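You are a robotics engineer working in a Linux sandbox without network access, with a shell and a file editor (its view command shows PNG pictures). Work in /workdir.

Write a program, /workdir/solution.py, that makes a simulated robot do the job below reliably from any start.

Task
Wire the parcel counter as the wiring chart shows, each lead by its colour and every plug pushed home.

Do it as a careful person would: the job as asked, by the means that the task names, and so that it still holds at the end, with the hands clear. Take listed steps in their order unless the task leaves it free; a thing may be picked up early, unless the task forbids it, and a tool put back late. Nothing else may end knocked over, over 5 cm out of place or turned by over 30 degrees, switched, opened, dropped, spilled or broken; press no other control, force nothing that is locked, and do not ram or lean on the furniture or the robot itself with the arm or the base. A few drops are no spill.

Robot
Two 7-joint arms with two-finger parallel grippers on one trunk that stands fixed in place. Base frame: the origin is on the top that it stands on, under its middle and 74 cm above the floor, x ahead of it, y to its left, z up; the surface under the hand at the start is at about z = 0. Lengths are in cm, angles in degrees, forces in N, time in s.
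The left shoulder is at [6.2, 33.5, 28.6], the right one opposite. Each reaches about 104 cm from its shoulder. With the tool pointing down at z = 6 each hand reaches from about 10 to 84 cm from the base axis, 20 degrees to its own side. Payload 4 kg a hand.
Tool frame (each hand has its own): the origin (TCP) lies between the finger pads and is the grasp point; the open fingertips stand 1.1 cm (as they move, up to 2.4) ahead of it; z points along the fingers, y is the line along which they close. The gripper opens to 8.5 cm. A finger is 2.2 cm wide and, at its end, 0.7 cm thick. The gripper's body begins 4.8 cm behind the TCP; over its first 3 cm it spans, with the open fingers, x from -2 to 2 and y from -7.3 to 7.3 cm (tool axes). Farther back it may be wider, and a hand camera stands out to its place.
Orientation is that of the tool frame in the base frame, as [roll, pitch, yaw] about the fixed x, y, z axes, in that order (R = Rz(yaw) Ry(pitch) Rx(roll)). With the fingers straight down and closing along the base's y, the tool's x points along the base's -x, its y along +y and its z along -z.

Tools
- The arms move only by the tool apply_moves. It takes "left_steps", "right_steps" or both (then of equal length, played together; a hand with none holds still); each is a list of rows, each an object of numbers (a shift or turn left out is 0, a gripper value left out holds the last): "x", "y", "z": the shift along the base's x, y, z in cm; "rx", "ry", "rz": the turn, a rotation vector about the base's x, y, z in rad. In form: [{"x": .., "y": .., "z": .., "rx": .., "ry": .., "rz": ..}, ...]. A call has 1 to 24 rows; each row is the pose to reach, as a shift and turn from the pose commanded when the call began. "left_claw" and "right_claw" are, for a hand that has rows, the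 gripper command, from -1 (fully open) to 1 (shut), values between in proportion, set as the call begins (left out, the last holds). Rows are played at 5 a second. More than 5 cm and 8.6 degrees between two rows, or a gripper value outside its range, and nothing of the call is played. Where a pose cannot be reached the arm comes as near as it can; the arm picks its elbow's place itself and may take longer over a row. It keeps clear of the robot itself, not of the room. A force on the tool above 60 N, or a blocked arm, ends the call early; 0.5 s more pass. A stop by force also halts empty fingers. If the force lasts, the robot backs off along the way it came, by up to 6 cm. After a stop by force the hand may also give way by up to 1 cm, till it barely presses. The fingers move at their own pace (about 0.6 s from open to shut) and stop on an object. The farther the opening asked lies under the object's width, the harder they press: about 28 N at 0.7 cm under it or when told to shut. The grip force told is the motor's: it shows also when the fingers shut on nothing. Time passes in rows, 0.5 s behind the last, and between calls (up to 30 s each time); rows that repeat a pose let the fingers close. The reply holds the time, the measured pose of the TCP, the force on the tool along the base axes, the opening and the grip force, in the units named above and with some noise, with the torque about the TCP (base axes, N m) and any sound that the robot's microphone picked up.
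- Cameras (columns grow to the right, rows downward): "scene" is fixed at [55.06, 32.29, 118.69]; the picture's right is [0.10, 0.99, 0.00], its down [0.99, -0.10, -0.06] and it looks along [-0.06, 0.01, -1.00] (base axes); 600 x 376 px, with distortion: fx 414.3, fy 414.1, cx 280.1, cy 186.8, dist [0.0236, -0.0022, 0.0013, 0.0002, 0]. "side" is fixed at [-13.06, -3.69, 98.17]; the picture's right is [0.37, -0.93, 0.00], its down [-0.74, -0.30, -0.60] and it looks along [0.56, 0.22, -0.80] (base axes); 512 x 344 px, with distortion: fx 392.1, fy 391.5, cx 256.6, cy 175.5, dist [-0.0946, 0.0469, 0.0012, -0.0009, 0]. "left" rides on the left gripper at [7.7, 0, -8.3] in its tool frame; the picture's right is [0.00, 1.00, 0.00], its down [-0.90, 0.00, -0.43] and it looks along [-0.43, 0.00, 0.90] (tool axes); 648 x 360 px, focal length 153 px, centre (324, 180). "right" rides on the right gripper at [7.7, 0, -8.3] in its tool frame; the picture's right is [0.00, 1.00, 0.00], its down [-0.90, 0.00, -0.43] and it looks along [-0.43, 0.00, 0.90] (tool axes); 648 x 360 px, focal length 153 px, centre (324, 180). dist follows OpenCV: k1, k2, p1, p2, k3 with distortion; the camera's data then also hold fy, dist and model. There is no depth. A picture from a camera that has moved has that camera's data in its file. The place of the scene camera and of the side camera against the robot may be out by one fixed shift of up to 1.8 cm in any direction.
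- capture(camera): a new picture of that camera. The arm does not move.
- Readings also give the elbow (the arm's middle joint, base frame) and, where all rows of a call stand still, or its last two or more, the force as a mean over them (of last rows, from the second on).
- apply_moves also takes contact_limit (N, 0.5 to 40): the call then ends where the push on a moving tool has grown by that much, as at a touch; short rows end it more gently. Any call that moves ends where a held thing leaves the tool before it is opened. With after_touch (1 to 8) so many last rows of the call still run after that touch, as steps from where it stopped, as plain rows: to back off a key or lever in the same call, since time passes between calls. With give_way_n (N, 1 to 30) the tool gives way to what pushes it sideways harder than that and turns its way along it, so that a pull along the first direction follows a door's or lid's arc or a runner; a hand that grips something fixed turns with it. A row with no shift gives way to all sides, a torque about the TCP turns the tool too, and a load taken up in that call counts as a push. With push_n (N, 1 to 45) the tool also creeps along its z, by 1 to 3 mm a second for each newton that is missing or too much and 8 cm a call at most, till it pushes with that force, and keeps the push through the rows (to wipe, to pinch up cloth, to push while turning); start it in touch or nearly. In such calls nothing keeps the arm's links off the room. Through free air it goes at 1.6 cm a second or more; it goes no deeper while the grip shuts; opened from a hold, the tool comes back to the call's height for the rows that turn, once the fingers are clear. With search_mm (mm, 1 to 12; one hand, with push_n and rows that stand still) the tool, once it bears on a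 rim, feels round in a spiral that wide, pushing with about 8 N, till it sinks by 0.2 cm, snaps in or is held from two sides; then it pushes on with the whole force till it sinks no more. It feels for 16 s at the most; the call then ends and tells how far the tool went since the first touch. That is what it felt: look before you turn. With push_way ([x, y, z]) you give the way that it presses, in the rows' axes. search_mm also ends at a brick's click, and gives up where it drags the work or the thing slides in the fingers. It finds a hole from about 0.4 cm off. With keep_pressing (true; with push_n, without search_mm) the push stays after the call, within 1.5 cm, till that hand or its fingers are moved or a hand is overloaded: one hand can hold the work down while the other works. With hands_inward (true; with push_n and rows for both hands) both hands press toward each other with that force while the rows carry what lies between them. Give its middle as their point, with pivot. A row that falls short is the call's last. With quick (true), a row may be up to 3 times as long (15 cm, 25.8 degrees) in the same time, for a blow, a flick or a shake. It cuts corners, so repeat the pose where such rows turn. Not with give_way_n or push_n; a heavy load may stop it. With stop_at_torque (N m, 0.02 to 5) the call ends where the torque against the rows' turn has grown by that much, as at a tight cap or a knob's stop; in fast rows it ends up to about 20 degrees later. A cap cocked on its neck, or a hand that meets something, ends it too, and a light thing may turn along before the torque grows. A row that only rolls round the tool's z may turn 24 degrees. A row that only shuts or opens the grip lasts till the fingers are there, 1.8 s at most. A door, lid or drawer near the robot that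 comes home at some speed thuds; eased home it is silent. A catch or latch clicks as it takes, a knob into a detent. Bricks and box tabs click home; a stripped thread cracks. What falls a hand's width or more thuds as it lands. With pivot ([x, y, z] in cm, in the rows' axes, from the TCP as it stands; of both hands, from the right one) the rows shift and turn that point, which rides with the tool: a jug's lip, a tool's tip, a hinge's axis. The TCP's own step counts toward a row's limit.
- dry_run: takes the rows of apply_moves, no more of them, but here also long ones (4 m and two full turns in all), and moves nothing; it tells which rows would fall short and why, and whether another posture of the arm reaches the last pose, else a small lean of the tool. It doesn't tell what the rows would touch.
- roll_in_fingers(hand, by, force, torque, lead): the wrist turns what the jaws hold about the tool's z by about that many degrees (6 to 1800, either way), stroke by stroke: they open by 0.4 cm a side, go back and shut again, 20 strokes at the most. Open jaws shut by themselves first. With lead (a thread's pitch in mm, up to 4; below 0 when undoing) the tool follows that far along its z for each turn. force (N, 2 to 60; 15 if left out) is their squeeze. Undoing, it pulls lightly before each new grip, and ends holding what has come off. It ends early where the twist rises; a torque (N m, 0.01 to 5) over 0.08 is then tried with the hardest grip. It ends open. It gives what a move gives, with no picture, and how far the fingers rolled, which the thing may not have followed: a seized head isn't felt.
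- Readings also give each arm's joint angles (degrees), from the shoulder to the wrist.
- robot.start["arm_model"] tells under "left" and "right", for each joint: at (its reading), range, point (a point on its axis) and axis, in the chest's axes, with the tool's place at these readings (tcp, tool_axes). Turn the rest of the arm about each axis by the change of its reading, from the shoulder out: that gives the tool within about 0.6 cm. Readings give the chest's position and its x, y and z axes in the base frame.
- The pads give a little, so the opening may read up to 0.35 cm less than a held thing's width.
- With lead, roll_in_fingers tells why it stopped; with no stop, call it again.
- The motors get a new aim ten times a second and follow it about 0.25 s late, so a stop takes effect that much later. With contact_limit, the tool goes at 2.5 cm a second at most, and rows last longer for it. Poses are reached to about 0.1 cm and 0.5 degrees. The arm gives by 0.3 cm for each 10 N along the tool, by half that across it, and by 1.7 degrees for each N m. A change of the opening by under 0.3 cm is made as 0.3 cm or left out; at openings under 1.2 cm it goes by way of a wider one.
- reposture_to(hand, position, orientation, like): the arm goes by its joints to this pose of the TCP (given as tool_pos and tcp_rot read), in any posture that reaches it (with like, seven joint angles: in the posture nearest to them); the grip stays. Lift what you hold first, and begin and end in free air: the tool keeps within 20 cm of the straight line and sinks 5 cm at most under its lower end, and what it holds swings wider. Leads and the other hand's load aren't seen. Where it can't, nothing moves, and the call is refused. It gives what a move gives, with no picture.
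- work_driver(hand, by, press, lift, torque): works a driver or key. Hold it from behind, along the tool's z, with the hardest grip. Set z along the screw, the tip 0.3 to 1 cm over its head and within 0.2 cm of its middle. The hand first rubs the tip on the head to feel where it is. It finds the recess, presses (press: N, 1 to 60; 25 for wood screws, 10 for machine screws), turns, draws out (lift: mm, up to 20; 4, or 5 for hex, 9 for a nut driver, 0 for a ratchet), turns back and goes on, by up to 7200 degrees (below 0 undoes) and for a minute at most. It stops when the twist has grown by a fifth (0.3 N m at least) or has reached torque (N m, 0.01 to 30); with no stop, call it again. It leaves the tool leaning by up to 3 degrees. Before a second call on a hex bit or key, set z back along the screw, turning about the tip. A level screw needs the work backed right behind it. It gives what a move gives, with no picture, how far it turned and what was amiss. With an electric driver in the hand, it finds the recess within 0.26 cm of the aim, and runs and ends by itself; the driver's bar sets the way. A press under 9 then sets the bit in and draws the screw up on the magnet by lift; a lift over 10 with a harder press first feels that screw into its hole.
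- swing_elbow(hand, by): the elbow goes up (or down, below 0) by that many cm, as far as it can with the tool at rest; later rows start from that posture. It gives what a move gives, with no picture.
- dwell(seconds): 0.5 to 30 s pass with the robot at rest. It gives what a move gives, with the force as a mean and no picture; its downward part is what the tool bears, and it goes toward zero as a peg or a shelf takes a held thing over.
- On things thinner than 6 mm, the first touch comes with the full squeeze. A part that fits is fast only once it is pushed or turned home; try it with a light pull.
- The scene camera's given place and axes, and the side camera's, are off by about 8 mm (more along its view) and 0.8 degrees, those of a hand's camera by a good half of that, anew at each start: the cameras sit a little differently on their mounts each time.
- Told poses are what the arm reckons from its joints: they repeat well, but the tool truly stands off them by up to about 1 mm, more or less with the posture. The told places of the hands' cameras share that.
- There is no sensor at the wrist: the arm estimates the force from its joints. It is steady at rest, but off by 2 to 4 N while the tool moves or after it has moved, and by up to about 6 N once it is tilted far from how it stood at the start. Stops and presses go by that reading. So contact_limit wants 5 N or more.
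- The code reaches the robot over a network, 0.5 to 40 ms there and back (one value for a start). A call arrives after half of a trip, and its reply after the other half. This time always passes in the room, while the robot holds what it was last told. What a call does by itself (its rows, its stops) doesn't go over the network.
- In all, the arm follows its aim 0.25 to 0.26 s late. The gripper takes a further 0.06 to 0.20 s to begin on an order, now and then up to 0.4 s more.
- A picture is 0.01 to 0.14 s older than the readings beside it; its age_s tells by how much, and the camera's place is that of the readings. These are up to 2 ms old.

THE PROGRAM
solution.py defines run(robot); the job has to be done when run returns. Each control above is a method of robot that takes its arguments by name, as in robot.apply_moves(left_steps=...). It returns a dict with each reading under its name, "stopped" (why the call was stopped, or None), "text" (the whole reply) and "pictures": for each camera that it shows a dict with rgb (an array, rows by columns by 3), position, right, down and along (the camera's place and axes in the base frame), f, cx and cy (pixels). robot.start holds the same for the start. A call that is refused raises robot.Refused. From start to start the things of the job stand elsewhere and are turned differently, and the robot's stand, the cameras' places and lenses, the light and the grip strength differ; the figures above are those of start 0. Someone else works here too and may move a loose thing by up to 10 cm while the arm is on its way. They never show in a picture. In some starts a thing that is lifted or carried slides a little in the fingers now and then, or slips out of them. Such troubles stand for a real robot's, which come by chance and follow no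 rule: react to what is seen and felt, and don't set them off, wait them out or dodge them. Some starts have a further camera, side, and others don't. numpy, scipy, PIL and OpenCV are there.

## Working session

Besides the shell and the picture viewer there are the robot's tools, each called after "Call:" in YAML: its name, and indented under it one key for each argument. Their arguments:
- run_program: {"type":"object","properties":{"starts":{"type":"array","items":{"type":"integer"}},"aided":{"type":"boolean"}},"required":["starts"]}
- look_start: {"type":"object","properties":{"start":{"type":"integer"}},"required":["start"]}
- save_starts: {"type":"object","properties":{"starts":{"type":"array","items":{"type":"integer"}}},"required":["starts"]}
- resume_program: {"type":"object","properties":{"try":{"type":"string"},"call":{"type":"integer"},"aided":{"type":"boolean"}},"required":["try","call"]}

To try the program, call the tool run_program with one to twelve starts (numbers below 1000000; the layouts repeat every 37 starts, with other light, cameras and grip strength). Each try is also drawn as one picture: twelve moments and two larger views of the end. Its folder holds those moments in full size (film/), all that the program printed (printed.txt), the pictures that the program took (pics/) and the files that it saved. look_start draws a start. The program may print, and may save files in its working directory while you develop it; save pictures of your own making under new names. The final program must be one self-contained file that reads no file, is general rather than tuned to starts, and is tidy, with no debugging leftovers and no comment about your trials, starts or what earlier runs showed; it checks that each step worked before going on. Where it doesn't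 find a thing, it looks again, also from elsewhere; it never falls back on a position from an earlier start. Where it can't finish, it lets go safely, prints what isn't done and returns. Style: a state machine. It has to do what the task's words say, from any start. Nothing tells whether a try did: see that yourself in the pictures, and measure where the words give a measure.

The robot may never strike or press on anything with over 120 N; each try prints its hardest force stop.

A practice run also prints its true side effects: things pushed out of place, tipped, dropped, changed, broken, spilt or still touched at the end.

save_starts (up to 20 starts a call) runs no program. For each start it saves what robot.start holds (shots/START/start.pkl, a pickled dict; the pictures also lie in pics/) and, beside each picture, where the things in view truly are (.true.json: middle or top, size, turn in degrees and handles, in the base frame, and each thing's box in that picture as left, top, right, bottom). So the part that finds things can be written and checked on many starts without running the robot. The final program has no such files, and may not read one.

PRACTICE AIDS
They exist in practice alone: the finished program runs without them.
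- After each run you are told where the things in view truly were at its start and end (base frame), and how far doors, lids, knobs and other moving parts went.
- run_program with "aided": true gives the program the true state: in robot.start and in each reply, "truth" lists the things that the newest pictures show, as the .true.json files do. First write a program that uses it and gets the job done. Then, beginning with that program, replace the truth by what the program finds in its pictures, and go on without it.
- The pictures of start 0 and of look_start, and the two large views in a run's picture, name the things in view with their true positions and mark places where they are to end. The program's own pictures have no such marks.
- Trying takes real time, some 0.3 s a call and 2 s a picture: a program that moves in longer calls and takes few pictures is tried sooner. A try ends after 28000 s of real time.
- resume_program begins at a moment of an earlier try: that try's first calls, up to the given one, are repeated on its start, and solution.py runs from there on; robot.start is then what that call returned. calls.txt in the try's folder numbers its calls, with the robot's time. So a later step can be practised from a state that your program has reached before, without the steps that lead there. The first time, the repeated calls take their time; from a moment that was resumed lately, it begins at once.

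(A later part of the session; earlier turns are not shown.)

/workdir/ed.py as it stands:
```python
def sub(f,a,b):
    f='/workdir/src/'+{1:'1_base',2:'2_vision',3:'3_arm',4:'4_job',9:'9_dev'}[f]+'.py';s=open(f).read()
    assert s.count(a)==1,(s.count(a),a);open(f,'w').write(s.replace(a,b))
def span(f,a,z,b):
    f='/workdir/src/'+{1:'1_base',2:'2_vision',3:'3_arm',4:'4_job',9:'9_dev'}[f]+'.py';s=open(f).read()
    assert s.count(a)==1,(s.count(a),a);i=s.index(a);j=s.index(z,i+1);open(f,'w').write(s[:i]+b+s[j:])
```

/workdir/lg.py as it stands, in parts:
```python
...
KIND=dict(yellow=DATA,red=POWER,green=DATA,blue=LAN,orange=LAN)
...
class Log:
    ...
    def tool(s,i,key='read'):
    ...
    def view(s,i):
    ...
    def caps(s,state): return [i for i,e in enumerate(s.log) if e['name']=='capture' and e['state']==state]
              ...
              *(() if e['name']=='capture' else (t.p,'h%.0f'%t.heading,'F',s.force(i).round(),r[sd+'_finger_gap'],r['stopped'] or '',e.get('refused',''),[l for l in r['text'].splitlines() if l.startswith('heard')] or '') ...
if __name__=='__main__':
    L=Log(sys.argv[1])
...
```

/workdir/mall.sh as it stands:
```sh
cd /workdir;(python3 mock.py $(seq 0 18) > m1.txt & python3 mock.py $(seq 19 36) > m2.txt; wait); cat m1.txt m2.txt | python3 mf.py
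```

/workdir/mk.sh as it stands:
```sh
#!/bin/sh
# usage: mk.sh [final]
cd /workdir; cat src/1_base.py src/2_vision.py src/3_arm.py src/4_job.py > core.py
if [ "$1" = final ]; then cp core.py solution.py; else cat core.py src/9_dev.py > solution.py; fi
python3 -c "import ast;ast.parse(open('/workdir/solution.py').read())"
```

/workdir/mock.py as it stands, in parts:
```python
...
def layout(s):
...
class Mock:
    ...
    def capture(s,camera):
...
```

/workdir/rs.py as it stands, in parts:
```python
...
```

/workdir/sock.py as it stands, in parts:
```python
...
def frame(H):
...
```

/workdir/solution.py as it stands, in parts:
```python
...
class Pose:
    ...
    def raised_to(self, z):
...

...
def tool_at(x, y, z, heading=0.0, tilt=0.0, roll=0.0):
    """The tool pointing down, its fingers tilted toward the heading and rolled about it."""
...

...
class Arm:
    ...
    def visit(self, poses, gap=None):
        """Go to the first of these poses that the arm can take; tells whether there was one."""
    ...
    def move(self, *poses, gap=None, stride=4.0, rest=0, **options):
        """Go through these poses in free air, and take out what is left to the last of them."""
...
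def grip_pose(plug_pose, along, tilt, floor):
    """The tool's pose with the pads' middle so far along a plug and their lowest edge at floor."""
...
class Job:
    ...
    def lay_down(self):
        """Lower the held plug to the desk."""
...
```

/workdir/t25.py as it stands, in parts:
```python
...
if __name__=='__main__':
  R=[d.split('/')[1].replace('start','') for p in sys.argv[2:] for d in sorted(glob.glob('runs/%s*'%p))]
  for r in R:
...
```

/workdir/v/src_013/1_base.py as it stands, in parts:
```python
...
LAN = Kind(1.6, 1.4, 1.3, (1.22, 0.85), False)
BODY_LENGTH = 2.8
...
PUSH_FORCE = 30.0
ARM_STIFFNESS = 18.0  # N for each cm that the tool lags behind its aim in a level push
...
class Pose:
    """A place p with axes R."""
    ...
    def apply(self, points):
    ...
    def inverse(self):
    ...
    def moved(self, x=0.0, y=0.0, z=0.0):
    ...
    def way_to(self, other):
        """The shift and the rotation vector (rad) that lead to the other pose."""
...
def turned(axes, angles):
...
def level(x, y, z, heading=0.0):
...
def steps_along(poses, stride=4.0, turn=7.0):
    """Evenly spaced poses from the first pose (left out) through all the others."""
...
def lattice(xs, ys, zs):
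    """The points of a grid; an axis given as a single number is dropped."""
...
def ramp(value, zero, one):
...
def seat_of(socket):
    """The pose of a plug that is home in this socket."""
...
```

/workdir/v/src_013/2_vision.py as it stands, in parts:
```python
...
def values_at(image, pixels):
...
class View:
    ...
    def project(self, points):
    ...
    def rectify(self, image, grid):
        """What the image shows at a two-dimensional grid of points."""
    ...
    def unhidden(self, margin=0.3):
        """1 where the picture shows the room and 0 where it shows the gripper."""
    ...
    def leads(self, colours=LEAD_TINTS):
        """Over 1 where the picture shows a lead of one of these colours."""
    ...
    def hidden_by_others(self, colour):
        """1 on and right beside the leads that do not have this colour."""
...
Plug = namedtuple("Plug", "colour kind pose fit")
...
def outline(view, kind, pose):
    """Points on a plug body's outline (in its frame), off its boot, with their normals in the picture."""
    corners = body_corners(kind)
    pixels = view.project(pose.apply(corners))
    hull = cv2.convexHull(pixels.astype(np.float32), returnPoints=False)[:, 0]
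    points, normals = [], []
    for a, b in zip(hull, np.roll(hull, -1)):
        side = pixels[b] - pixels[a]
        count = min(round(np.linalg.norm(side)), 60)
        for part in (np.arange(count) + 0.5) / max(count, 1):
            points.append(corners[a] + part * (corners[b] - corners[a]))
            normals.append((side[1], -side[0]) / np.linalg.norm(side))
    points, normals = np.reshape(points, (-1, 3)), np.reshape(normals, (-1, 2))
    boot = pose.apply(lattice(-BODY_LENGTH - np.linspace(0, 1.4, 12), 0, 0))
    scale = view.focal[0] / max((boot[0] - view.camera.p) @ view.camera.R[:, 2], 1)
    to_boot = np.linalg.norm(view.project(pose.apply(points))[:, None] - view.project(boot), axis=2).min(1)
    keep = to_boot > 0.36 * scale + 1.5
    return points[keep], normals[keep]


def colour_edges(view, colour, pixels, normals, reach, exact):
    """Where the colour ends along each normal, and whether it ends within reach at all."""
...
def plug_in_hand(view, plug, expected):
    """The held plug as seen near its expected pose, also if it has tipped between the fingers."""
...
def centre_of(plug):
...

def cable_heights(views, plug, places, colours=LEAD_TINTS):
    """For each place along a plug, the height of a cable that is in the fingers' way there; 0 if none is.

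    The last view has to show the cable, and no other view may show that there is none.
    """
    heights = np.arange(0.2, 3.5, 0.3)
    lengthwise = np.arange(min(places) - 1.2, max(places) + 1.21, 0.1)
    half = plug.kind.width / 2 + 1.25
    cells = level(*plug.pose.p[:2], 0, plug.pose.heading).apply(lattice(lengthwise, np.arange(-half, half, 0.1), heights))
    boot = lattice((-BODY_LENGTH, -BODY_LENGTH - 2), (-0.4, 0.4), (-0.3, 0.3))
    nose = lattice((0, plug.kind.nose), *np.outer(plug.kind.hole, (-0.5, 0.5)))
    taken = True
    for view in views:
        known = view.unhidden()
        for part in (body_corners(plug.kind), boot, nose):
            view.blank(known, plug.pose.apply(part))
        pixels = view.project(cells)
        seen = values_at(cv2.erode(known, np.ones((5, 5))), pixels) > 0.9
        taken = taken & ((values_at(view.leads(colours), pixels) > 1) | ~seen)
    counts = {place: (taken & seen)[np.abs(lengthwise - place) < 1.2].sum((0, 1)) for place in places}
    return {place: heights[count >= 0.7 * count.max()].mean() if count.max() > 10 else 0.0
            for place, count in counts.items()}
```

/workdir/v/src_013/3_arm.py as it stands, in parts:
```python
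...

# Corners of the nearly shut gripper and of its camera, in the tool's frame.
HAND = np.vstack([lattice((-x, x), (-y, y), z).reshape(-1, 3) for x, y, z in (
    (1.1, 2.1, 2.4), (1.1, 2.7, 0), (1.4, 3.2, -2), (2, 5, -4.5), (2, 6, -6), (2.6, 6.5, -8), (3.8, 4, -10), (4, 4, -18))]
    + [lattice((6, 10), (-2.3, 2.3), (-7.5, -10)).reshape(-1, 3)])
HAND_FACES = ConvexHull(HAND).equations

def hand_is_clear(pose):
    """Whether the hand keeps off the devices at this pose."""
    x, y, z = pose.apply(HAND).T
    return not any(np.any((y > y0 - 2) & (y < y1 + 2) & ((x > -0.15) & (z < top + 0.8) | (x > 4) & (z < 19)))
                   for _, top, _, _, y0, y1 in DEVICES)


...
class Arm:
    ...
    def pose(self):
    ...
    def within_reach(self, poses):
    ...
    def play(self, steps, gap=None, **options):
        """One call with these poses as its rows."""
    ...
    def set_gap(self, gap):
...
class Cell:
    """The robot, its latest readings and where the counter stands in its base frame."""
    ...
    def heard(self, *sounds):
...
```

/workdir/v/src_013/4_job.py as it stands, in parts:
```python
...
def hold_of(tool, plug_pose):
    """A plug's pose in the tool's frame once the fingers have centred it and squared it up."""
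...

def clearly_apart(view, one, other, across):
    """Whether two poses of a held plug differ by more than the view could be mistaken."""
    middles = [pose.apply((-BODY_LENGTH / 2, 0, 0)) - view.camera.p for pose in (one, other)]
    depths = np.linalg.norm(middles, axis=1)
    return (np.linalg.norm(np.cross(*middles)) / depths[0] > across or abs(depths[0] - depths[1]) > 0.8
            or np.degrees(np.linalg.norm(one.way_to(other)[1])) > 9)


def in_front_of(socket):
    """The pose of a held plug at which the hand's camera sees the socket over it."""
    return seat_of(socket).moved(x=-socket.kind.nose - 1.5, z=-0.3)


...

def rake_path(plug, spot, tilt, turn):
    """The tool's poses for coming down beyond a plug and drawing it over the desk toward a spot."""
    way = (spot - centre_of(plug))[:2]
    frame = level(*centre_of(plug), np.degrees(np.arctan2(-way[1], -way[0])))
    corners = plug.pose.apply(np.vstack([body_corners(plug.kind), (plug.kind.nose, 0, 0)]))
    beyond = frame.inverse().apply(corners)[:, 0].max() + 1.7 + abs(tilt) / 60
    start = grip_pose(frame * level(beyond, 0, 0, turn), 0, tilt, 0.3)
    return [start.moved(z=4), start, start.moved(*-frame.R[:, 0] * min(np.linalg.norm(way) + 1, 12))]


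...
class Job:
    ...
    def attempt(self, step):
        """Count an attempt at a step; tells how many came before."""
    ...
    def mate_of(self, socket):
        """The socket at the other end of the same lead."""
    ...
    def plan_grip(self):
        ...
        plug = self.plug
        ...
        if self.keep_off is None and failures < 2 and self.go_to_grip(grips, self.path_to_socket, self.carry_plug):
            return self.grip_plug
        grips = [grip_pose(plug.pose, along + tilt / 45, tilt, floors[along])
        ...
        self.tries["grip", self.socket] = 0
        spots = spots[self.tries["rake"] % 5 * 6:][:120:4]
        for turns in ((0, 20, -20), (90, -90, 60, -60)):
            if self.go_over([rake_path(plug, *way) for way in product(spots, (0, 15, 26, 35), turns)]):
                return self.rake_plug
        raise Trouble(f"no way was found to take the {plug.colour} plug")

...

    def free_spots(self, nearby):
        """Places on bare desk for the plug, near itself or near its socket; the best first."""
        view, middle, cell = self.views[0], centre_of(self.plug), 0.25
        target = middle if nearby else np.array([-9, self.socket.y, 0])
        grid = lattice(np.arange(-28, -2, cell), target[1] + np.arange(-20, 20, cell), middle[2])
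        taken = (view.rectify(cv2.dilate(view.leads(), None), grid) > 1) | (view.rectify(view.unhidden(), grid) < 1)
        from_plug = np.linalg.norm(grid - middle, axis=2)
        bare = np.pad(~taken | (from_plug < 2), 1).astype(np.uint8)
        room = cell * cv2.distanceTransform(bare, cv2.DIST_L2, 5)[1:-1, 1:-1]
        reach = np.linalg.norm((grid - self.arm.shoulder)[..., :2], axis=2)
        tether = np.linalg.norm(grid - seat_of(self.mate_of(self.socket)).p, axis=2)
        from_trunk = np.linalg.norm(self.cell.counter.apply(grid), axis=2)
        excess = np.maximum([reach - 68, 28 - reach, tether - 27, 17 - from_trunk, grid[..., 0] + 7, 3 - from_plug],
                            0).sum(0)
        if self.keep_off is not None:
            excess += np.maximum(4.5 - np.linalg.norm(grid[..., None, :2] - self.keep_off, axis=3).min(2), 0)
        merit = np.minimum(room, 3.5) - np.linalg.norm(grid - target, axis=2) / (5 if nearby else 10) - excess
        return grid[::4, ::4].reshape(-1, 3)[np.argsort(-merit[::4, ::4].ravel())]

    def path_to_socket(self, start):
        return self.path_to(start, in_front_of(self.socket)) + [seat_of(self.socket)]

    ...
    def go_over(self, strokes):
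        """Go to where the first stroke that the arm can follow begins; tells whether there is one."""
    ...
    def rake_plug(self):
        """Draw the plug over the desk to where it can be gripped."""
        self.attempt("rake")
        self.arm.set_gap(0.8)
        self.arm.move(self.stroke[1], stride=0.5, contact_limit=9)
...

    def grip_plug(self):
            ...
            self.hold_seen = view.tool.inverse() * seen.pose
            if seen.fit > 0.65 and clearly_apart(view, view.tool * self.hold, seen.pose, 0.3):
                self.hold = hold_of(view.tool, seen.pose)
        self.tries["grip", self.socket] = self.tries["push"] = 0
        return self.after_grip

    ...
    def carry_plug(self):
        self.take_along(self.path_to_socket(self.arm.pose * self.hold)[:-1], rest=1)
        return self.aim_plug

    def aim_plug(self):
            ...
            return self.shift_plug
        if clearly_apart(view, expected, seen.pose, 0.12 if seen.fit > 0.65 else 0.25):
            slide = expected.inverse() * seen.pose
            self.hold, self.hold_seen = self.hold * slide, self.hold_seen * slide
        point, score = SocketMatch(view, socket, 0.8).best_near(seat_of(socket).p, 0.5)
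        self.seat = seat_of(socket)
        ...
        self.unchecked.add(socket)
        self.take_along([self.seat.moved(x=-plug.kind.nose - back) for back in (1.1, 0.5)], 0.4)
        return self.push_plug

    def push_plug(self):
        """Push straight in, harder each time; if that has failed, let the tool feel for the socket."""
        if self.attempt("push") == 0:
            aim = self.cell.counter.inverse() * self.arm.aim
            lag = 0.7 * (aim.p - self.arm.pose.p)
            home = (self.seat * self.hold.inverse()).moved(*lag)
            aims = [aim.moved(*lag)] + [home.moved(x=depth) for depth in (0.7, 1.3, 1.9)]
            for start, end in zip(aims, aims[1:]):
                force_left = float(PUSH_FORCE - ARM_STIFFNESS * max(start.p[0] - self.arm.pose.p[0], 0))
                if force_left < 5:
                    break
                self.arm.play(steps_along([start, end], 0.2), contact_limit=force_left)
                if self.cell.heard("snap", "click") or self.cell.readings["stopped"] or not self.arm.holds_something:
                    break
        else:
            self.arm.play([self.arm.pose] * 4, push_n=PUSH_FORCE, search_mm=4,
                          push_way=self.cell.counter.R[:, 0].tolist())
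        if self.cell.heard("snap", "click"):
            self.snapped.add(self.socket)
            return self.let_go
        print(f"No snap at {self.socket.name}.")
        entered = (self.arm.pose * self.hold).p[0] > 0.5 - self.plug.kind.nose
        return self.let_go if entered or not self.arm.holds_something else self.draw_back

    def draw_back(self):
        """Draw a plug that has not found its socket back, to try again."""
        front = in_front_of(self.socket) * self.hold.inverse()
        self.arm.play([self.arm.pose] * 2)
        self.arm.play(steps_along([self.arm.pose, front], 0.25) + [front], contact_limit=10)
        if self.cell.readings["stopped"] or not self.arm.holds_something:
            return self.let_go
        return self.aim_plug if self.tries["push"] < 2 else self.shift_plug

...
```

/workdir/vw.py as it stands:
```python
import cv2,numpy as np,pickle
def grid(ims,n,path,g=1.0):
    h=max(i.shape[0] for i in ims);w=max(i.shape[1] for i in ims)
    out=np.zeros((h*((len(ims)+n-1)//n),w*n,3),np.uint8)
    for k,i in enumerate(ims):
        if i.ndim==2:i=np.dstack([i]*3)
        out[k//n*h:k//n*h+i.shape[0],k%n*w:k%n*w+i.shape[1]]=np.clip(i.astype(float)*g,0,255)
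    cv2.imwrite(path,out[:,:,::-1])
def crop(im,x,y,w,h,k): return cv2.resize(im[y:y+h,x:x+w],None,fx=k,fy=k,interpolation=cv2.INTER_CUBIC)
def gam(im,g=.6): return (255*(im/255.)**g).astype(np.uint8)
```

```bash
cd /workdir && python3 - <<'EOF'
from ed import *
sub(2,'''    keep = to_boot > 0.36 * scale + 1.5
''','''    keep = to_boot > 0.36 * scale + 1.5
    behind, _, above = level(*pose.p, pose.heading + 180).inverse().apply(view.camera.p)
    if above < 0.5 * behind:    # seen so flatly, the top shows glare in place of its colour
        keep &= points[:, 0] < 0.3 - BODY_LENGTH
''')
span(3,'# Corners of the nearly shut gripper','HAND_FACES','''# Points on the edges of the nearly shut gripper and of its camera, in the tool's frame.
GRIPPER_PROFILE = np.array([(1.1, 2.1, 2.4), (1.1, 2.7, 0), (1.4, 3.6, -2), (2, 5.2, -4.5), (2, 6, -6),
                            (2.6, 6.5, -8), (3.8, 4, -10), (4, 4, -18)])
GRIPPER_EDGE = np.linspace(GRIPPER_PROFILE[:-1], GRIPPER_PROFILE[1:], 5).reshape(-1, 3)
HAND = np.vstack([GRIPPER_EDGE * (x, y, 1) for x, y in product((1, -1), repeat=2)]
                 + [lattice((6, 10), (-2.3, 2.3), (-7.5, -10)).reshape(-1, 3)])
''')
span(4,'def clearly_apart','def in_front_of','''def believed(view, expected, seen, across):
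    """A held plug's pose: as seen, in so far as that is too far from the expected one to be a mistake."""
    middles = [pose.apply((-BODY_LENGTH / 2, 0, 0)) - view.camera.p for pose in (expected, seen.pose)]
    depths = np.linalg.norm(middles, axis=1)
    tip = np.degrees(expected.way_to(seen.pose)[1] @ expected.R[:, 1])
    if np.linalg.norm(np.cross(*middles)) / depths[0] > across or abs(depths[0] - depths[1]) > 0.8 or abs(tip) > 10:
        return seen.pose
    return expected if seen.kind.round else expected * Pose(R=turned("y", tip * ramp(abs(tip), 4, 10)))


''')
sub(4,'''            if seen.fit > 0.65 and clearly_apart(view, view.tool * self.hold, seen.pose, 0.3):
                self.hold = hold_of(view.tool, seen.pose)
''','''            if seen.fit > 0.65:
                self.hold = hold_of(view.tool, believed(view, view.tool * self.hold, seen, 0.3))
''')
span(4,'        if clearly_apart(view, expected, seen.pose, 0.12','        point, score = SocketMatch','''        slide = expected.inverse() * believed(view, expected, seen, 0.12 if seen.fit > 0.65 else 0.25)
        self.hold, self.hold_seen = self.hold * slide, self.hold_seen * slide
''')
span(4,'''0.5)], 0.4)
        return self.push_plug''','    def draw_back','''0.5)], 0.4)
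        return self.feel_for_socket if self.attempt("push") else self.push_plug

    def feel_for_socket(self):
        """The nose has missed the socket before: let the tool feel where it is."""
        self.arm.play([self.arm.pose] * 4, push_n=8, search_mm=4, push_way=self.cell.counter.R[:, 0].tolist())
        self.seat = level(0, *(self.arm.pose * self.hold).apply((self.plug.kind.nose, 0, 0))[1:])
        return self.judge_push if self.cell.heard("snap", "click") else self.push_plug

    def push_plug(self):
        """Ease the nose in, then push straight on, harder each time."""
        aim = self.cell.counter.inverse() * self.arm.aim
        lag = (aim.p - self.arm.pose.p) / 2
        start, home = aim.moved(*lag), (self.seat * self.hold.inverse()).moved(*lag)
        for depth, stride in ((0.3 - self.plug.kind.nose, 0.06), (0.7, 0.2), (1.3, 0.2), (1.9, 0.2)):
            end = home.moved(x=depth)
            force_left = float(PUSH_FORCE - ARM_STIFFNESS * max(start.p[0] - self.arm.pose.p[0], 0))
            if end.p[0] > start.p[0] and force_left >= 5:
                steps = steps_along([start, end], stride)[:24]
                self.arm.play(steps, contact_limit=force_left)
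                if self.cell.heard("snap", "click") or self.cell.readings["stopped"] or not self.arm.holds_something:
                    break
                start = steps[-1]
        return self.judge_push

    def judge_push(self):
        if self.cell.heard("snap", "click"):
            self.snapped.add(self.socket)
            return self.let_go
        print(f"No snap at {self.socket.name}.")
        entered = (self.arm.pose * self.hold).p[0] > 0.5 - self.plug.kind.nose
        return self.let_go if entered or not self.arm.holds_something else self.draw_back

''')
EOF
./mk.sh; cat > t27.py <<'EOF'
from lg import *
# replay grip+aim hold estimation
from multiprocessing import Pool
pit=lambda P:round(float(np.degrees(np.arcsin(P.R[2,0]))),1)
def f(r):
    L=Log(r);out=[]
    for i in L.caps('grip_plug'):
        j=L.log[i]['job'];k=next((k for k in L.caps('aim_plug') if 0<k-i<7),None)
        if not j['hold'] or not k:continue
        v=L.view(i);col=WIRING[j['socket']];H=H0=Pose(*j['hold']);P=Plug(col,KIND[col],H,1)
        s=plug_in_hand(v,P,v.tool*H);HS=v.tool.inverse()*s.pose
        if s.fit>.65:H=hold_of(v.tool,believed(v,v.tool*H,s,.3))
        w=L.view(k);e=w.tool*HS;s2=plug_in_hand(w,P,e);H2=H*(e.inverse()*believed(w,e,s2,.12 if s2.fit>.65 else .25))
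        T=[p for p in w.truth if p.colour==col and np.linalg.norm(p.pose.p-e.p)<2]
        if not T:continue
        m=(-1.3,0,0);c=T[0].pose.apply(m)
        out.append((r,i,col,round(s.fit,2),round(s2.fit,2),pit(s.pose),pit(s2.pose),'->',pit(w.tool*H2),T[0].fit,((w.tool*H0).apply(m)-c)[::2],((w.tool*H2).apply(m)-c)[::2],round(np.degrees(np.arccos(-v.tool.R[2,2])))))
    return out
if __name__=='__main__':
    R=[d.split('/')[1].replace('start','') for p in sys.argv[1:] for d in sorted(glob.glob('runs/%s*'%p))]
    A=sum(Pool(2).map(f,R),[]);print(len(A))
    for a in A:
        if abs(a[9]-90)>3 or abs(a[8])>2 or min(a[3:5])<.7 or abs(a[10]-a[11]).max()>.06 or a[-1]>22:print(*a)
EOF
python3 t27.py 012 013
```

```text
163
012_39 335 orange 0.89 0.47 -9.9 0.9 -> 0.6 67 [0.12 0.25] [0.1  0.47] 8
012_46 93 blue 1.0 1.0 -6.2 -5.2 -> -2.4 90 [0.03 0.03] [0.03 0.09] 8
012_60 195 red 1.0 1.0 -0.0 -0.3 -> -0.1 91 [-0.22  0.04] [-0.22  0.04] 24
012_60 288 yellow 0.93 0.9 -2.9 -3.2 -> -0.2 90 [-0.26  0.04] [-0.26  0.04] 36
012_61 226 red 1.0 1.0 2.5 8.7 -> 0.1 98 [-0.11 -0.2 ] [-0.11 -0.2 ] 4
012_66 58 orange 0.98 1.0 -6.1 -9.1 -> -2.1 90 [0.05 0.05] [0.05 0.1 ] 4
012_68 176 green 1.0 1.0 0.4 2.4 -> 0.1 94 [0.08 0.09] [0.08 0.09] 8
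012_68 252 yellow 0.97 1.0 0.0 -0.1 -> 0.4 91 [ 0.03 -0.02] [ 0.03 -0.02] 30
013_38 260 yellow 1.0 0.98 -2.0 -1.8 -> 0.0 90 [-0.16 -0.06] [-0.16 -0.06] 36
013_39 159 blue 0.99 1.0 -9.9 -2.1 -> 0.2 89 [ 0.17 -0.21] [0.15 0.  ] 8
013_39 180 blue 0.72 0.87 10.7 6.1 -> 2.3 77 [-0.15  0.06] [-0.01  0.33] 4
013_39 327 red 1.0 1.0 -2.6 -1.4 -> 0.0 83 [-0.   -0.16] [-0.   -0.16] 8
013_40 189 blue 0.97 1.0 -13.1 -2.2 -> 0.2 92 [ 0.19 -0.2 ] [0.02 0.09] 8
013_40 345 green 0.94 1.0 -12.8 -1.5 -> 0.0 93 [ 0.11 -0.26] [-0.05  0.05] 8
013_56 278 yellow 0.97 0.92 -0.5 0.1 -> -0.2 90 [0.09 0.06] [0.09 0.06] 24
013_57 243 green 0.97 0.99 -9.0 -9.8 -> -7.2 81 [ 0.03 -0.25] [ 0.04 -0.08] 8
013_57 271 green 0.98 1.0 -9.0 -10.5 -> -6.9 81 [ 0.07 -0.18] [ 0.08 -0.01] 8
013_57 305 yellow 0.97 0.92 -0.3 -2.1 -> -0.2 90 [-0.   -0.01] [-0.   -0.01] 36
013_57 327 green 0.98 1.0 -2.8 -4.8 -> 0.4 85 [-0.   -0.17] [-0.   -0.17] 9
013_70 329 yellow 0.8 0.82 -3.7 -2.1 -> -0.1 90 [-0.16 -0.08] [-0.16 -0.08] 24
013_70 364 red 1.0 1.0 -0.9 -2.3 -> 0.3 85 [-0.04 -0.2 ] [-0.04 -0.2 ] 9
```

```bash
cd /workdir && python3 - <<'EOF'
from ed import *
span(4,'    def free_spots','    def path_to_socket','''    def free_spots(self, nearby):
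        """Places on bare desk for the plug, near itself or near its socket; the best first."""
        view, middle = self.views[0], centre_of(self.plug)
        target = middle if nearby else (-9, self.socket.y)
        spots, room = desk_room(view, self.plug, target[1])

        def distance(points):
            return np.linalg.norm(spots[:, None, :2] - np.atleast_2d(points)[:, :2], axis=2).min(1)

        reach = distance(self.arm.shoulder)
        excesses = [reach - 68, 28 - reach, distance(seat_of(self.mate_of(self.socket)).p) - 27,
                    17 - distance(self.cell.counter.inverse().p), spots[:, 0] + 7, 3 - distance(middle)]
        if self.keep_off is not None:
            excesses.append(4.5 - distance(self.keep_off))
        ways = view.project(np.linspace(middle, spots, 60))
        beyond_a_cable = values_at(view.hidden_by_others(self.plug.colour), ways).max(0)
        merit = (np.minimum(room, 3.5) - distance(target) / (5 if nearby else 10) - 1.5 * beyond_a_cable
                 - np.maximum(excesses, 0).sum(0))
        return spots[np.argsort(-merit)]

''')
sub(2,'def cable_heights(','''def desk_room(view, plug, y):
    """Spots on the desk about this place along the row, and how far each is from any lead but the plug."""
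    cell, middle = 0.25, centre_of(plug)
    grid = lattice(np.arange(-28, -2, cell), y + np.arange(-20, 20, cell), middle[2])
    taken = (view.rectify(cv2.dilate(view.leads(), None), grid) > 1) | (view.rectify(view.unhidden(), grid) < 1)
    bare = np.pad(~taken | (np.linalg.norm(grid - middle, axis=2) < 2), 1).astype(np.uint8)
    room = cell * cv2.distanceTransform(bare, cv2.DIST_L2, 5)[1:-1, 1:-1]
    return grid[::4, ::4].reshape(-1, 3), room[::4, ::4].ravel()


def cable_heights(''')
EOF
./mk.sh; sh mall.sh | cut -c1-260; python3 lg.py 013_38 40 110 | cut -c1-120 | grep -E 'choose|grip_plug'
```

```text
1 rep 3 sv5
2 rep 3 sv5
3 rep 3 sv5
5 rep 10 
16 rep 8 
18 rep 4 plan_grip: no way was found to take the orange plug | L:go_ove4
19 rep 4 sv5 | raked
20 rep 3 sv5 | L:go_ove0 o5 e0.09
23 rep 7 sv5 | raked
29 rep 5 sv5 | L:go_ove9 o6 e0.29*
31 rep 6 sv5
33 rep 6 sv5 | raked
34 rep 5 L:go_ove0 o3 e0.11
35 rep 6 L:go_ove0 o0 e0.24
49 l choose_plug None apply {'left_steps': 9, 'left_claw': 0.29} [ -8.03 -22.88  20.01] h0 F [-0.  1.  1.] 2.96   
50 l choose_plug None captu {}
60 l grip_plug 8 apply {'left_steps': 8, 'contact_limit': 9} [-12.8  -32.84   2.66] h-18 F [0. 1. 4.] 2.49   
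61 l grip_plug 8 apply {'left_steps': 4, 'left_claw': 1.0} [-12.8  -32.84   2.67] h-18 F [0. 1. 4.] 1.59   
62 l grip_plug 8 captu {}
71 l choose_plug 8 apply {'left_steps': 4, 'left_claw': 0.29} [ -8.04 -22.89  19.99] h0 F [1. 2. 0.] 2.99   
72 l choose_plug 8 captu {}
79 l grip_plug 9 apply {'left_steps': 9, 'contact_limit': 9} [-13.74 -37.76   2.63] h-42 F [-2.  3.  2.] 2.49   
80 l grip_plug 9 apply {'left_steps': 4, 'left_claw': 1.0} [-13.74 -37.76   2.62] h-42 F [-2.  3.  2.] 1.59   
81 l grip_plug 9 captu {}
90 l choose_plug 9 apply {'left_steps': 9, 'left_claw': 0.29} [-7.99 -6.51 20.03] h-0 F [1. 2. 3.] 2.99   
91 l choose_plug 9 captu {}
97 l grip_plug 7 apply {'left_steps': 9, 'contact_limit': 9} [-10.79 -15.85   2.74] h18 F [1. 3. 1.] 2.49   
98 l grip_plug 7 apply {'left_steps': 4, 'left_claw': 1.0} [-10.8  -15.86   2.73] h18 F [1. 3. 1.] 1.59   
99 l grip_plug 7 captu {}
108 l choose_plug 7 apply {'left_steps': 5, 'left_claw': 0.29} [-8.06 -6.56 20.03] h0 F [0. 1. 1.] 2.99   
109 l choose_plug 7 captu {}
```

```bash
cd /workdir && python3 mock.py 18v | cut -c1-1500; mkdir -p /tmp/old && cat v/src_013/[1-4]*.py > /tmp/old/core.py && cp mock.py /tmp/old/ && python3 /tmp/old/mock.py 18 | cut -c1-600; python3 lg.py 010_18
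```

```text
18 [44. 14.] -45 {'dry': 151, 'move': 159, 'rep': 19, 'pic': 98} t326 cpu23 L:calibr o0 e1.00* | L:survey o1 e0.80 | L:survey o2 e1.00 | L:survey o1 e0.82 | L:survey o0 e0.77 | L:survey o0 e1.00 | L:survey o0 e1.00 | sv6 | L:read_c o0 e1.00 | L:choose o0 e1.00* | L:inspec9 o16 e1.00 | plan_grip: no way was found to take the orange plug | L:choose9 o0 e1.00 | L:inspec8 o0 e1.00 | L:go_ove8 o2 e1.00 | L:choose8 o0 e1.00 | L:inspec9 o16 e1.00 | plan_grip: no way was found to take the orange plug | L:choose9 o0 e1.00 | L:inspec9 o16 e1.00 | plan_grip: no way was found to take the orange plug | L:choose9 o0 e1.00 | L:inspec7 o0 e1.00 | L:go_ove7 o0 e0.77 | L:choose7 o0 e1.00 | L:inspec9 o16 e1.00 | plan_grip: no way was found to take the orange plug | L:choose9 o0 e1.00 | L:inspec6 o0 e1.00 | L:go_ove6 o3 e1.00 | L:choose6 o0 e1.00 | L:inspec9 o16 e1.00 | plan_grip: no way was found to take the orange plug | L:choose9 o0 e1.00 | L:inspec9 o16 e1.00 | plan_grip: no way was found to take the orange plug | L:choose9 o0 e1.00 | L:inspec9 o16 e1.00 | plan_grip: no way was found to take the orange plug | L:choose9 o0 e1.00 | L:inspec9 o16 e1.00 | plan_grip: no way was found to take the orange plug | L:choose9 o0 e1.00 | L:inspec9 o16 e1.00 | plan_grip: no way was found to take the orange plug | L:choose9 o0 e1.00 | L:inspec9 o16 e1.00 | plan_grip: no way was found to take the orange plug | L:choose9 o0 e1.00 | L:inspec9 o16 e1.00 | plan_grip: no way was found to take the orange plug | L
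18 [44. 14.] -45 {'dry': 78, 'move': 142, 'rep': 32, 'pic': 78} t313 cpu7 L:calibr o0 e1.00* | sv6 | L:choose o0 e1.00* | L:go_ove9 o152 e0.55* | raked | L:choose9 o0 e1.00* | L:go_ove9 o2 e0.92 | L:go_ove8 o2 e1.00 | L:choose8 o0 e1.00* | L:go_ove6 o3 e1.00 | L:choose6 o0 e1.00* | L:go_ove5 o0 e1.00* | L:check_9 o2 e1.00* | Every plug is home.
== 010_18
[67] ~rake_plug 9
[333] Every plug is home.
```

```bash
cd /workdir && python3 - <<'EOF'
from ed import *
sub(3,"(1.4, 3.6, -2), (2, 5.2, -4.5)","(1.4, 3.2, -2), (2, 5, -4.5)")
sub(3,'''    """Whether the hand keeps off the devices at this pose."""
    x, y, z = pose.apply(HAND).T''','''    """Whether the hand keeps off the devices at this pose, also with its fingers open around a plug."""
    x, y, z = pose.apply(HAND * (1, 1.12, 1)).T''')
EOF
./mk.sh; cat > t28.py <<'EOF'
from mock import *
for n in range(37):
    d,C,P=layout(n)
    for c,p in P:
        m=p.apply((-1.4,0,0))
        if np.linalg.norm(m[:2])<19:print(n,c,'base',m[:2],round(p.heading),'counter',C.inverse().apply(m)[:2],round((C.inverse()*p).heading),'trunk',C.inverse().p[:2])
EOF
python3 t28.py; ls runs/010_start18
```

```text
10 orange base [18.26  2.98] -18 counter [ -9.93 -36.17] 26 trunk [-21. -51.]
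18 orange base [15.51  3.63] -70 counter [-13.13 -27.4 ] -25 trunk [-21.55 -40.93]
18 orange base [10.31  1.73] -70 counter [-15.47 -32.42] -25 trunk [-21.55 -40.93]
21 orange base [15.8   3.43] -66 counter [-13.02 -36.56] -22 trunk [-22. -50.]
calls.txt
film
film.png
log.pkl
pics
printed.txt
solution.py
```

View /workdir/runs/010_start18/film.png

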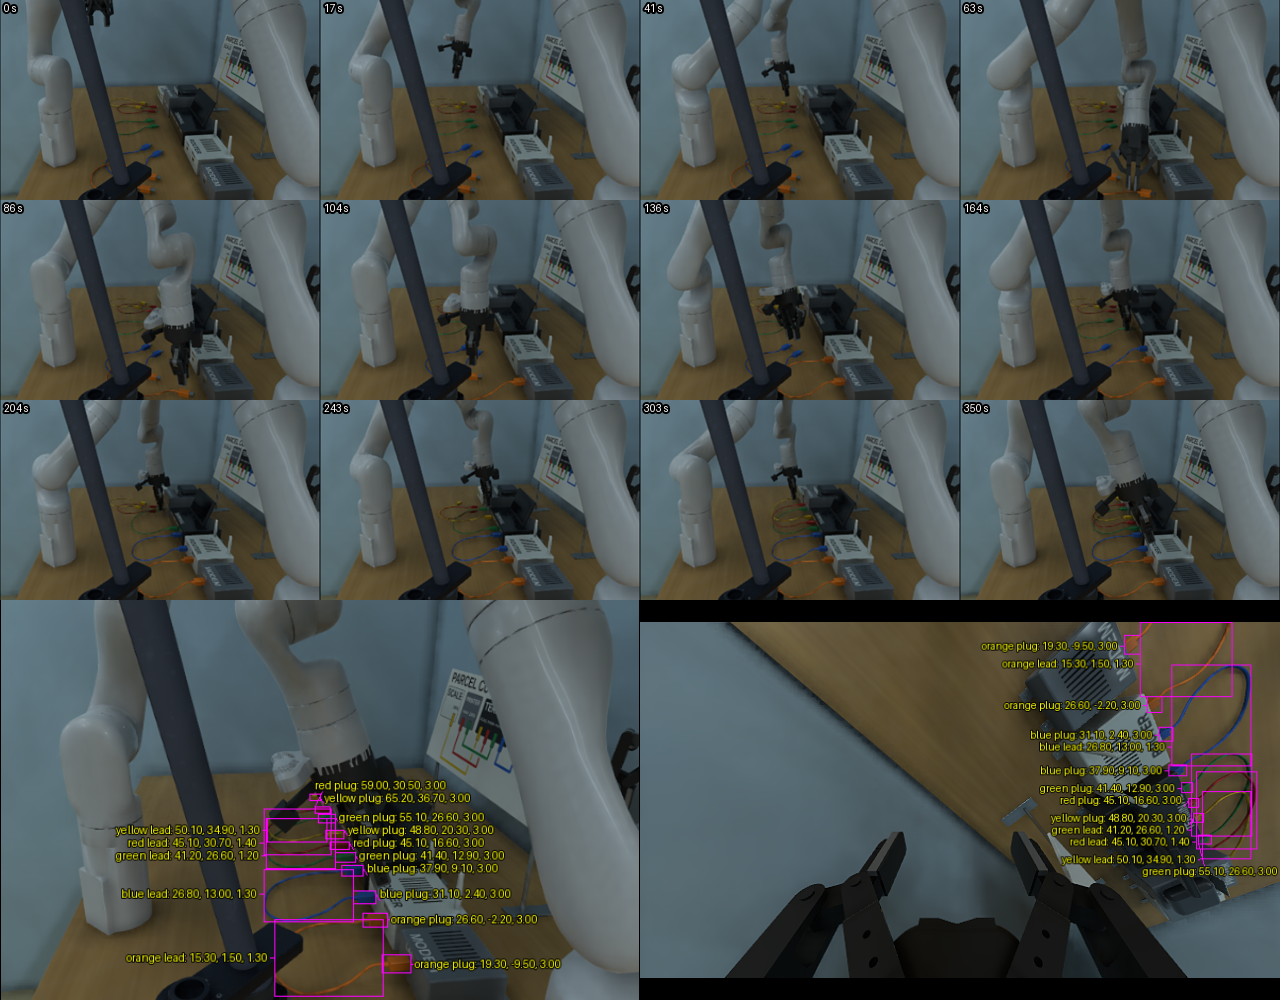

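```bash
cd /workdir && cat > t29.py <<'EOF'
from mock import *
m=Mock(18);cell=Cell(m);cell.counter=m.C;a=cell.arms[0];Ci=m.C.inverse()
p0=[p for c,p in m.plugs if c=='orange' and p.p[0]<12][0]
for d in((0,0),(-.5,0),(-1,0),(-1.5,0),(-2.5,0),(0,-1.5),(0,1.5),(1,0)):
    plug=Plug('orange',LAN,Ci*p0.moved(*d),1);c=centre_of(plug);out={}
    for w in range(0,360,15):
        spot=level(*c,w).apply((8,0,0))
        for tilt,turn in product((0,15,26,35,45,-15,-30,-45),(0,20,-20,60,-60,90,-90)):
            s=rake_path(plug,spot,tilt,turn)
            if all(map(hand_is_clear,s)) and a.within_reach(s):out.setdefault(w,[]).append((tilt,turn))
    print(d,out if d in((0,0),(-1,0),(-2.5,0)) else {k:len(v) for k,v in out.items()})
EOF
python3 t29.py | cut -c1-1500
```

```text
(0, 0) {0: [(26, 60), (35, 60)], 15: [(35, 60), (45, 60)], 60: [(45, 0)], 75: [(45, -20)], 105: [(26, -60), (35, -60), (45, -60)], 120: [(15, -90), (26, -60), (26, -90), (35, -60), (45, -60)], 135: [(15, -90), (26, -60), (26, -90), (35, -60), (45, -60)], 150: [(15, -90), (26, -90), (35, -90)], 165: [(15, -90), (26, -90), (35, -90), (45, -90), (-45, 90)], 285: [(26, 90)], 300: [(15, 90), (-45, -60)], 315: [(15, 90), (26, 90), (-45, -60)], 330: [(15, 90), (26, 90), (35, 90)], 345: [(15, 90), (26, 90), (35, 90), (45, 90), (-45, -90)]}
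(-0.5, 0) {0: 1, 15: 1, 90: 1, 105: 2, 120: 3, 135: 6, 150: 5, 165: 5, 285: 1, 300: 2, 315: 4, 330: 5, 345: 5}
(-1, 0) {15: [(45, 60)], 105: [(35, -60), (45, -60)], 120: [(26, -90), (35, -60), (45, -60)], 135: [(15, -90), (26, -90), (35, -60), (45, -60), (-45, 90)], 150: [(15, -90), (26, -90), (35, -90), (45, -90), (-45, 90)], 165: [(26, -90), (35, -90), (45, -90), (-45, 90)], 300: [(26, 90), (-45, -90)], 315: [(15, 90), (26, 90), (-45, -60), (-45, -90)], 330: [(15, 90), (26, 90), (35, 90), (45, 90), (-45, -90)], 345: [(26, 90), (35, 90), (45, 90), (-45, -90)]}
(-1.5, 0) {0: 1, 105: 1, 120: 1, 135: 4, 150: 4, 165: 4, 300: 1, 315: 3, 330: 4, 345: 3}
(-2.5, 0) {135: [(35, -90), (45, -90)], 150: [(26, -90), (35, -90), (45, -90)], 165: [(26, -90), (35, -90), (45, -90)], 315: [(35, 90), (45, 90)], 330: [(35, 90), (45, 90)], 345: [(45, 90)]}
(0, -1.5) {75: 1, 90: 1, 105: 2, 120: 4, 135: 4, 150: 3, 165: 2, 270: 1, 300: 2, 315: 2, 330: 2, 345: 2}
(0, 1.5) {0: 3, 15: 3, 45: 1, 60: 2, 75: 2, 90: 2, 105: 3, 120: 5, 135: 7, 150: 6, 165: 5, 180: 1, 300: 4, 315: 4, 330: 6, 345: 5}
(1, 0) {0: 3, 15: 3, 45: 2, 60: 3, 75: 4, 90: 3, 105: 6, 120: 5, 135: 7, 150: 5, 165: 5, 180: 1, 285: 1, 300: 2, 315: 4, 330: 4, 345: 6}
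```

```bash
cd /workdir && python3 - <<'EOF'
from ed import *
span(4,'def rake_path','    corners = plug.pose.apply(np.vstack','''def rake_path(plug, spot, swerve, tilt, turn):
    """The tool's poses for coming down beyond a plug and drawing it over the desk, roughly toward a spot."""
    way = (spot - centre_of(plug))[:2]
    frame = level(*centre_of(plug), np.degrees(np.arctan2(-way[1], -way[0])) + swerve)
''')
span(4,'        spots = spots[self.tries["rake"]','                return self.rake_plug','''        swerves = np.roll((0, 20, -20, 40, -40, 60, -60), -self.attempt("rake"))
        for turns in ((0, 20, -20), (90, -90, 60, -60)):
            if self.go_over([rake_path(plug, spots[0], *way) for way in product(swerves, (0, 15, 26, 35), turns)]):
''')
sub(4,'''        self.attempt("rake")
        self.arm.set_gap(0.8)''','''        self.arm.set_gap(0.8)''')
EOF
./mk.sh; python3 mock.py 18 19 23 33 34 20| cut -c1-420; python3 lg.py 013_38 140 262 | cut -c1-120 | grep -E 'choose.*apply|grip_plug.*claw'
```

```text
18 [44. 14.] -45 {'dry': 78, 'move': 151, 'rep': 30, 'pic': 78} t338 cpu5 L:calibr o0 e1.00* | sv6 | L:choose o0 e1.00* | L:go_ove9 o34 e0.90* | raked | L:go_ove8 o0 e0.89* | L:go_ove9 o3 e0.66 | L:go_ove6 o3 e1.00 | L:choose6 o0 e1.00* | L:go_ove5 o0 e1.00* | L:check_9 o2 e1.00* | Every plug is home.
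19 [58. 29.] -44 {'dry': 90, 'move': 165, 'pic': 81, 'rep': 13} t328 cpu4 sv5 | L:go_ove6 o0 e1.00* | L:go_ove8 o3 e0.61 | L:go_ove9 o3 e1.00* | L:choose9 o0 e1.00* | L:go_ove0 o1 e1.00 | raked | L:go_ove0 o1 e1.00 | L:check_8 o0 e1.00* | Every plug is home.
23 [62. 31.] -45 {'dry': 72, 'move': 157, 'pic': 79, 'rep': 24} t335 cpu5 sv5 | L:inspec9 o0 e1.00* | L:choose9 o0 e1.00* | L:go_ove8 o2 e1.00* | L:choose8 o0 e1.00* | L:go_ove7 o0 e1.00* | L:go_ove3 o15 e0.98 | raked | L:go_ove0 o5 e0.85 | raked | L:go_ove0 o6 e0.73 | L:check_9 o0 e1.00* | Every plug is home.
33 [58. 29.] -46 {'dry': 63, 'move': 158, 'pic': 79, 'rep': 23} t329 cpu5 sv5 | L:go_ove8 o2 e0.99* | L:choose8 o0 e1.00* | L:go_ove9 o2 e1.00 | L:choose9 o0 e1.00* | L:go_ove0 o3 e1.00* | raked | L:choose0 o0 e1.00* | L:go_ove0 o1 e0.72 | L:check_9 o0 e1.00* | Every plug is home.
34 [41.  1.] 0 {'dry': 82, 'move': 173, 'pic': 89, 'rep': 12} t343 cpu5 sv6 | R:go_ove9 o2 e1.00* | R:go_ove9 o3 e0.88 | R:go_ove8 o6 e0.77* | R:go_ove7 o3 e1.00 | R:go_ove6 o2 e0.97 | R:park6 o0 e1.00* | L:go_ove1 o3 e0.72 | L:go_ove3 o2 e1.00 | L:go_ove0 o3 e0.11 | R:check_8 o0 e1.00* | R:check_9 o0 e1.00* | Every plug is home.
20 [60. 32.] -44 {'dry': 77, 'move': 186, 'pic': 87, 'rep': 7} t344 cpu5 sv5 | L:go_ove8 o0 e0.94* | L:go_ove4 o0 e1.00* | L:go_ove0 o5 e0.09 | L:check_9 o0 e1.00* | Every plug is home.
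146 l choose_plug 5 apply {'left_steps': 6, 'left_claw': 0.29} [-8.11 10.2  20.02] h0 F [1. 1. 2.] 2.99   
170 l grip_plug 4 apply {'left_steps': 4, 'left_claw': 1.0} [-10.65  15.42   2.67] h22 F [1. 2. 1.] 1.33   
180 l choose_plug 4 apply {'left_steps': 7, 'left_claw': 0.29} [-8.   19.78 19.99] h-0 F [-0.  1.  2.] 2.99   
188 l grip_plug 2 apply {'left_steps': 4, 'left_claw': 1.0} [-12.1    7.21   2.76] h37 F [-0.  4.  2.] 1.8   
199 l choose_plug 2 apply {'left_steps': 4, 'left_claw': 0.29} [-7.99 19.86 20.09] h-0 F [-1.  1.  2.] 2.99   
200 l choose_plug 2 apply {'left_steps': 2} [-7.97 19.73 19.91] h0 F [-2.  1.  3.] 2.99   
215 l grip_plug 1 apply {'left_steps': 4, 'left_claw': 1.0} [-12.59  19.75   2.64] h54 F [1. 1. 4.] 1.33   
225 l choose_plug 1 apply {'left_steps': 4, 'left_claw': 0.29} [-8.01 19.74 20.02] h-0 F [-1.  0.  3.] 2.99   
233 l grip_plug 3 apply {'left_steps': 4, 'left_claw': 1.0} [-8.39 33.94  2.68] h27 F [-0.  3.  5.] 1.8   
245 l choose_plug 3 apply {'left_steps': 7, 'left_claw': 0.29} [-8.04 25.38 19.85] h0 F [-0.  1.  1.] 2.99   
246 l choose_plug 3 apply {'left_steps': 2} [-7.94 25.38 20.04] h0 F [0. 1. 0.] 2.99   
259 l grip_plug 0 apply {'left_steps': 4, 'left_claw': 1.0} [-11.32  33.41   2.8 ] h75 F [1. 2. 2.] 1.83   
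```

```bash
cd /workdir && python3 rs.py 013_38 180 'job.carry_plug=lambda:_exp(job)' && cat >> solution.py <<'EOF'
def _exp(job):
    a=job.arm;C=job.cell.counter;out=_sys.stdout.write
    def truth(tag):
        T=job.cell.robot.capture(camera='left')['truth']
        T=[t for t in T if t['name']=='green plug'];t=min(T,key=lambda t:abs(C.inverse().apply(t['centre'])[1]-10))
        c=C.inverse().apply(t['centre']);h=(t['yaw']+90-C.heading+180)%360-180
        out('%s %s h%.0f %s gap %.2f\n'%(tag,c.round(1),h,{k:v for k,v in t.items() if k in('tilt','roll','size')},a.gap));return c,(h+90)%180-90
    def regrip(tag):
        a.move(a.pose.raised_to(9),tool_at(-12,9,10),gap=3,rest=2);c,h=truth(tag)
        g=grip_pose(level(*c,h),0.2,8,0.2);a.move(g.moved(z=4));a.move(g,stride=.5,contact_limit=9);a.set_gap(0);truth('gripped')
    def roll(deg):
        a.move(a.pose.raised_to(9))
        P=Pose((-11,9,6),turned('x',deg));t=P*job.hold.inverse()
        assert a.visit([t])
        job.hold0=job.hold;job.lay_down();job.hold=job.hold0;truth('low')
        a.set_gap(4);a.move(a.pose*Pose((0,0,-5)),stride=1.5)
    def drop(h):
        a.move(a.pose.moved(z=h));a.set_gap(3.5)
    roll(70);regrip('rolled once')
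    roll(70);regrip('rolled twice')
    for h in (1.5,3,5):
        drop(h);regrip('dropped %s'%h)
    return None
EOF
```

```text
179 188.8 s capture
180 189.0 s dry_run
181 191.1 s apply_moves
182 191.1 s capture
 ['capture', 'dry_run', 'apply_moves', 'capture']
```

Call:
resume_program:
  try: "013_start38"
  call: 179
  aided: true

```text
start 38: the program ran to its end; ended at 333 s after 106 calls; force stops 0; side effects: yellow lead b is still touched; picture: runs/014_start38/film.png
truly, at the start (base frame, cm): yellow lead middle [67.8, 63.7, 0.3]; yellow plug middle [78.6, 63.1, 0.6], turned -108.0 degrees; yellow plug middle [76.9, 57.8, 0.6], turned -108.0 degrees; red lead middle [53.4, 52.7, 0.3]; red plug middle [63.9, 51.3, 0.7], turned -109.0 degrees; red plug middle [62.2, 46.1, 0.7], turned -115.0 degrees; green lead middle [45.1, 40.5, 0.3]; green plug middle [55.4, 41.6, 0.6], turned -98.0 degrees; green plug middle [55.4, 36.8, 0.6], turned -103.0 degrees; blue lead middle [31.8, 31.3, 0.3]; blue plug middle [42.6, 29.0, 0.7], turned -116.0 degrees; blue plug middle [40.1, 24.0, 0.7], turned -116.0 degrees; orange lead middle [18.9, 20.8, 0.3]; orange plug middle [26.5, 12.9, 0.7], turned -151.0 degrees; orange plug middle [21.6, 10.2, 0.7], turned -151.0 degrees
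truly, at the end (base frame, cm): yellow lead middle [47.5, 50.0, 2.5]; yellow plug middle [56.8, 57.3, 0.6], turned -71.0 degrees; yellow plug middle [58.5, 44.0, 7.2], turned -110.0 degrees; red lead middle [49.4, 33.7, 1.9]; red plug middle [55.8, 45.4, 0.7], turned -50.0 degrees; red plug middle [59.2, 30.7, 3.0], turned -135.0 degrees; green lead middle [67.5, 29.6, 4.2]; green plug middle [74.8, 16.6, 0.6], turned 173.0 degrees; green plug middle [55.5, 27.4, 3.1], turned -140.0 degrees; blue lead middle [41.0, 27.2, 1.3]; blue plug middle [52.0, 23.2, 3.0], turned -135.0 degrees; blue plug middle [45.3, 16.5, 3.0], turned -135.0 degrees; orange lead middle [29.8, 16.0, 1.3]; orange plug middle [40.8, 12.0, 3.0], turned -135.0 degrees; orange plug middle [33.5, 4.7, 3.0], turned -135.0 degrees
low [17.3  5.8  1.9] h-47 {'size': [1.8, 1.2, 4.5], 'tilt': 38} gap 1.33
rolled once [17.3  5.8  1.9] h-47 {'size': [1.8, 1.2, 4.5], 'tilt': 38} gap 2.99
low [19.7  3.7  0.7] h-52 {'size': [1.8, 1.2, 4.5], 'tilt': 84} gap 1.80
rolled once [19.7  3.7  0.7] h-52 {'size': [1.8, 1.2, 4.5], 'tilt': 84} gap 2.99
4 notes; lution.py", line 1566, in <lambda>
    job.carry_plug=lambda:_exp(job)
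                          ~~~~^^^^^
  File "solution.py", line 1585, in _exp
    roll(70);regrip('rolled once')
    ~~~~^^^^
  File "solution.py", line 1580, in roll
    assert a.visit([t])
           ~~~~~~~^^^^^
AssertionError
 (202 s real)
```

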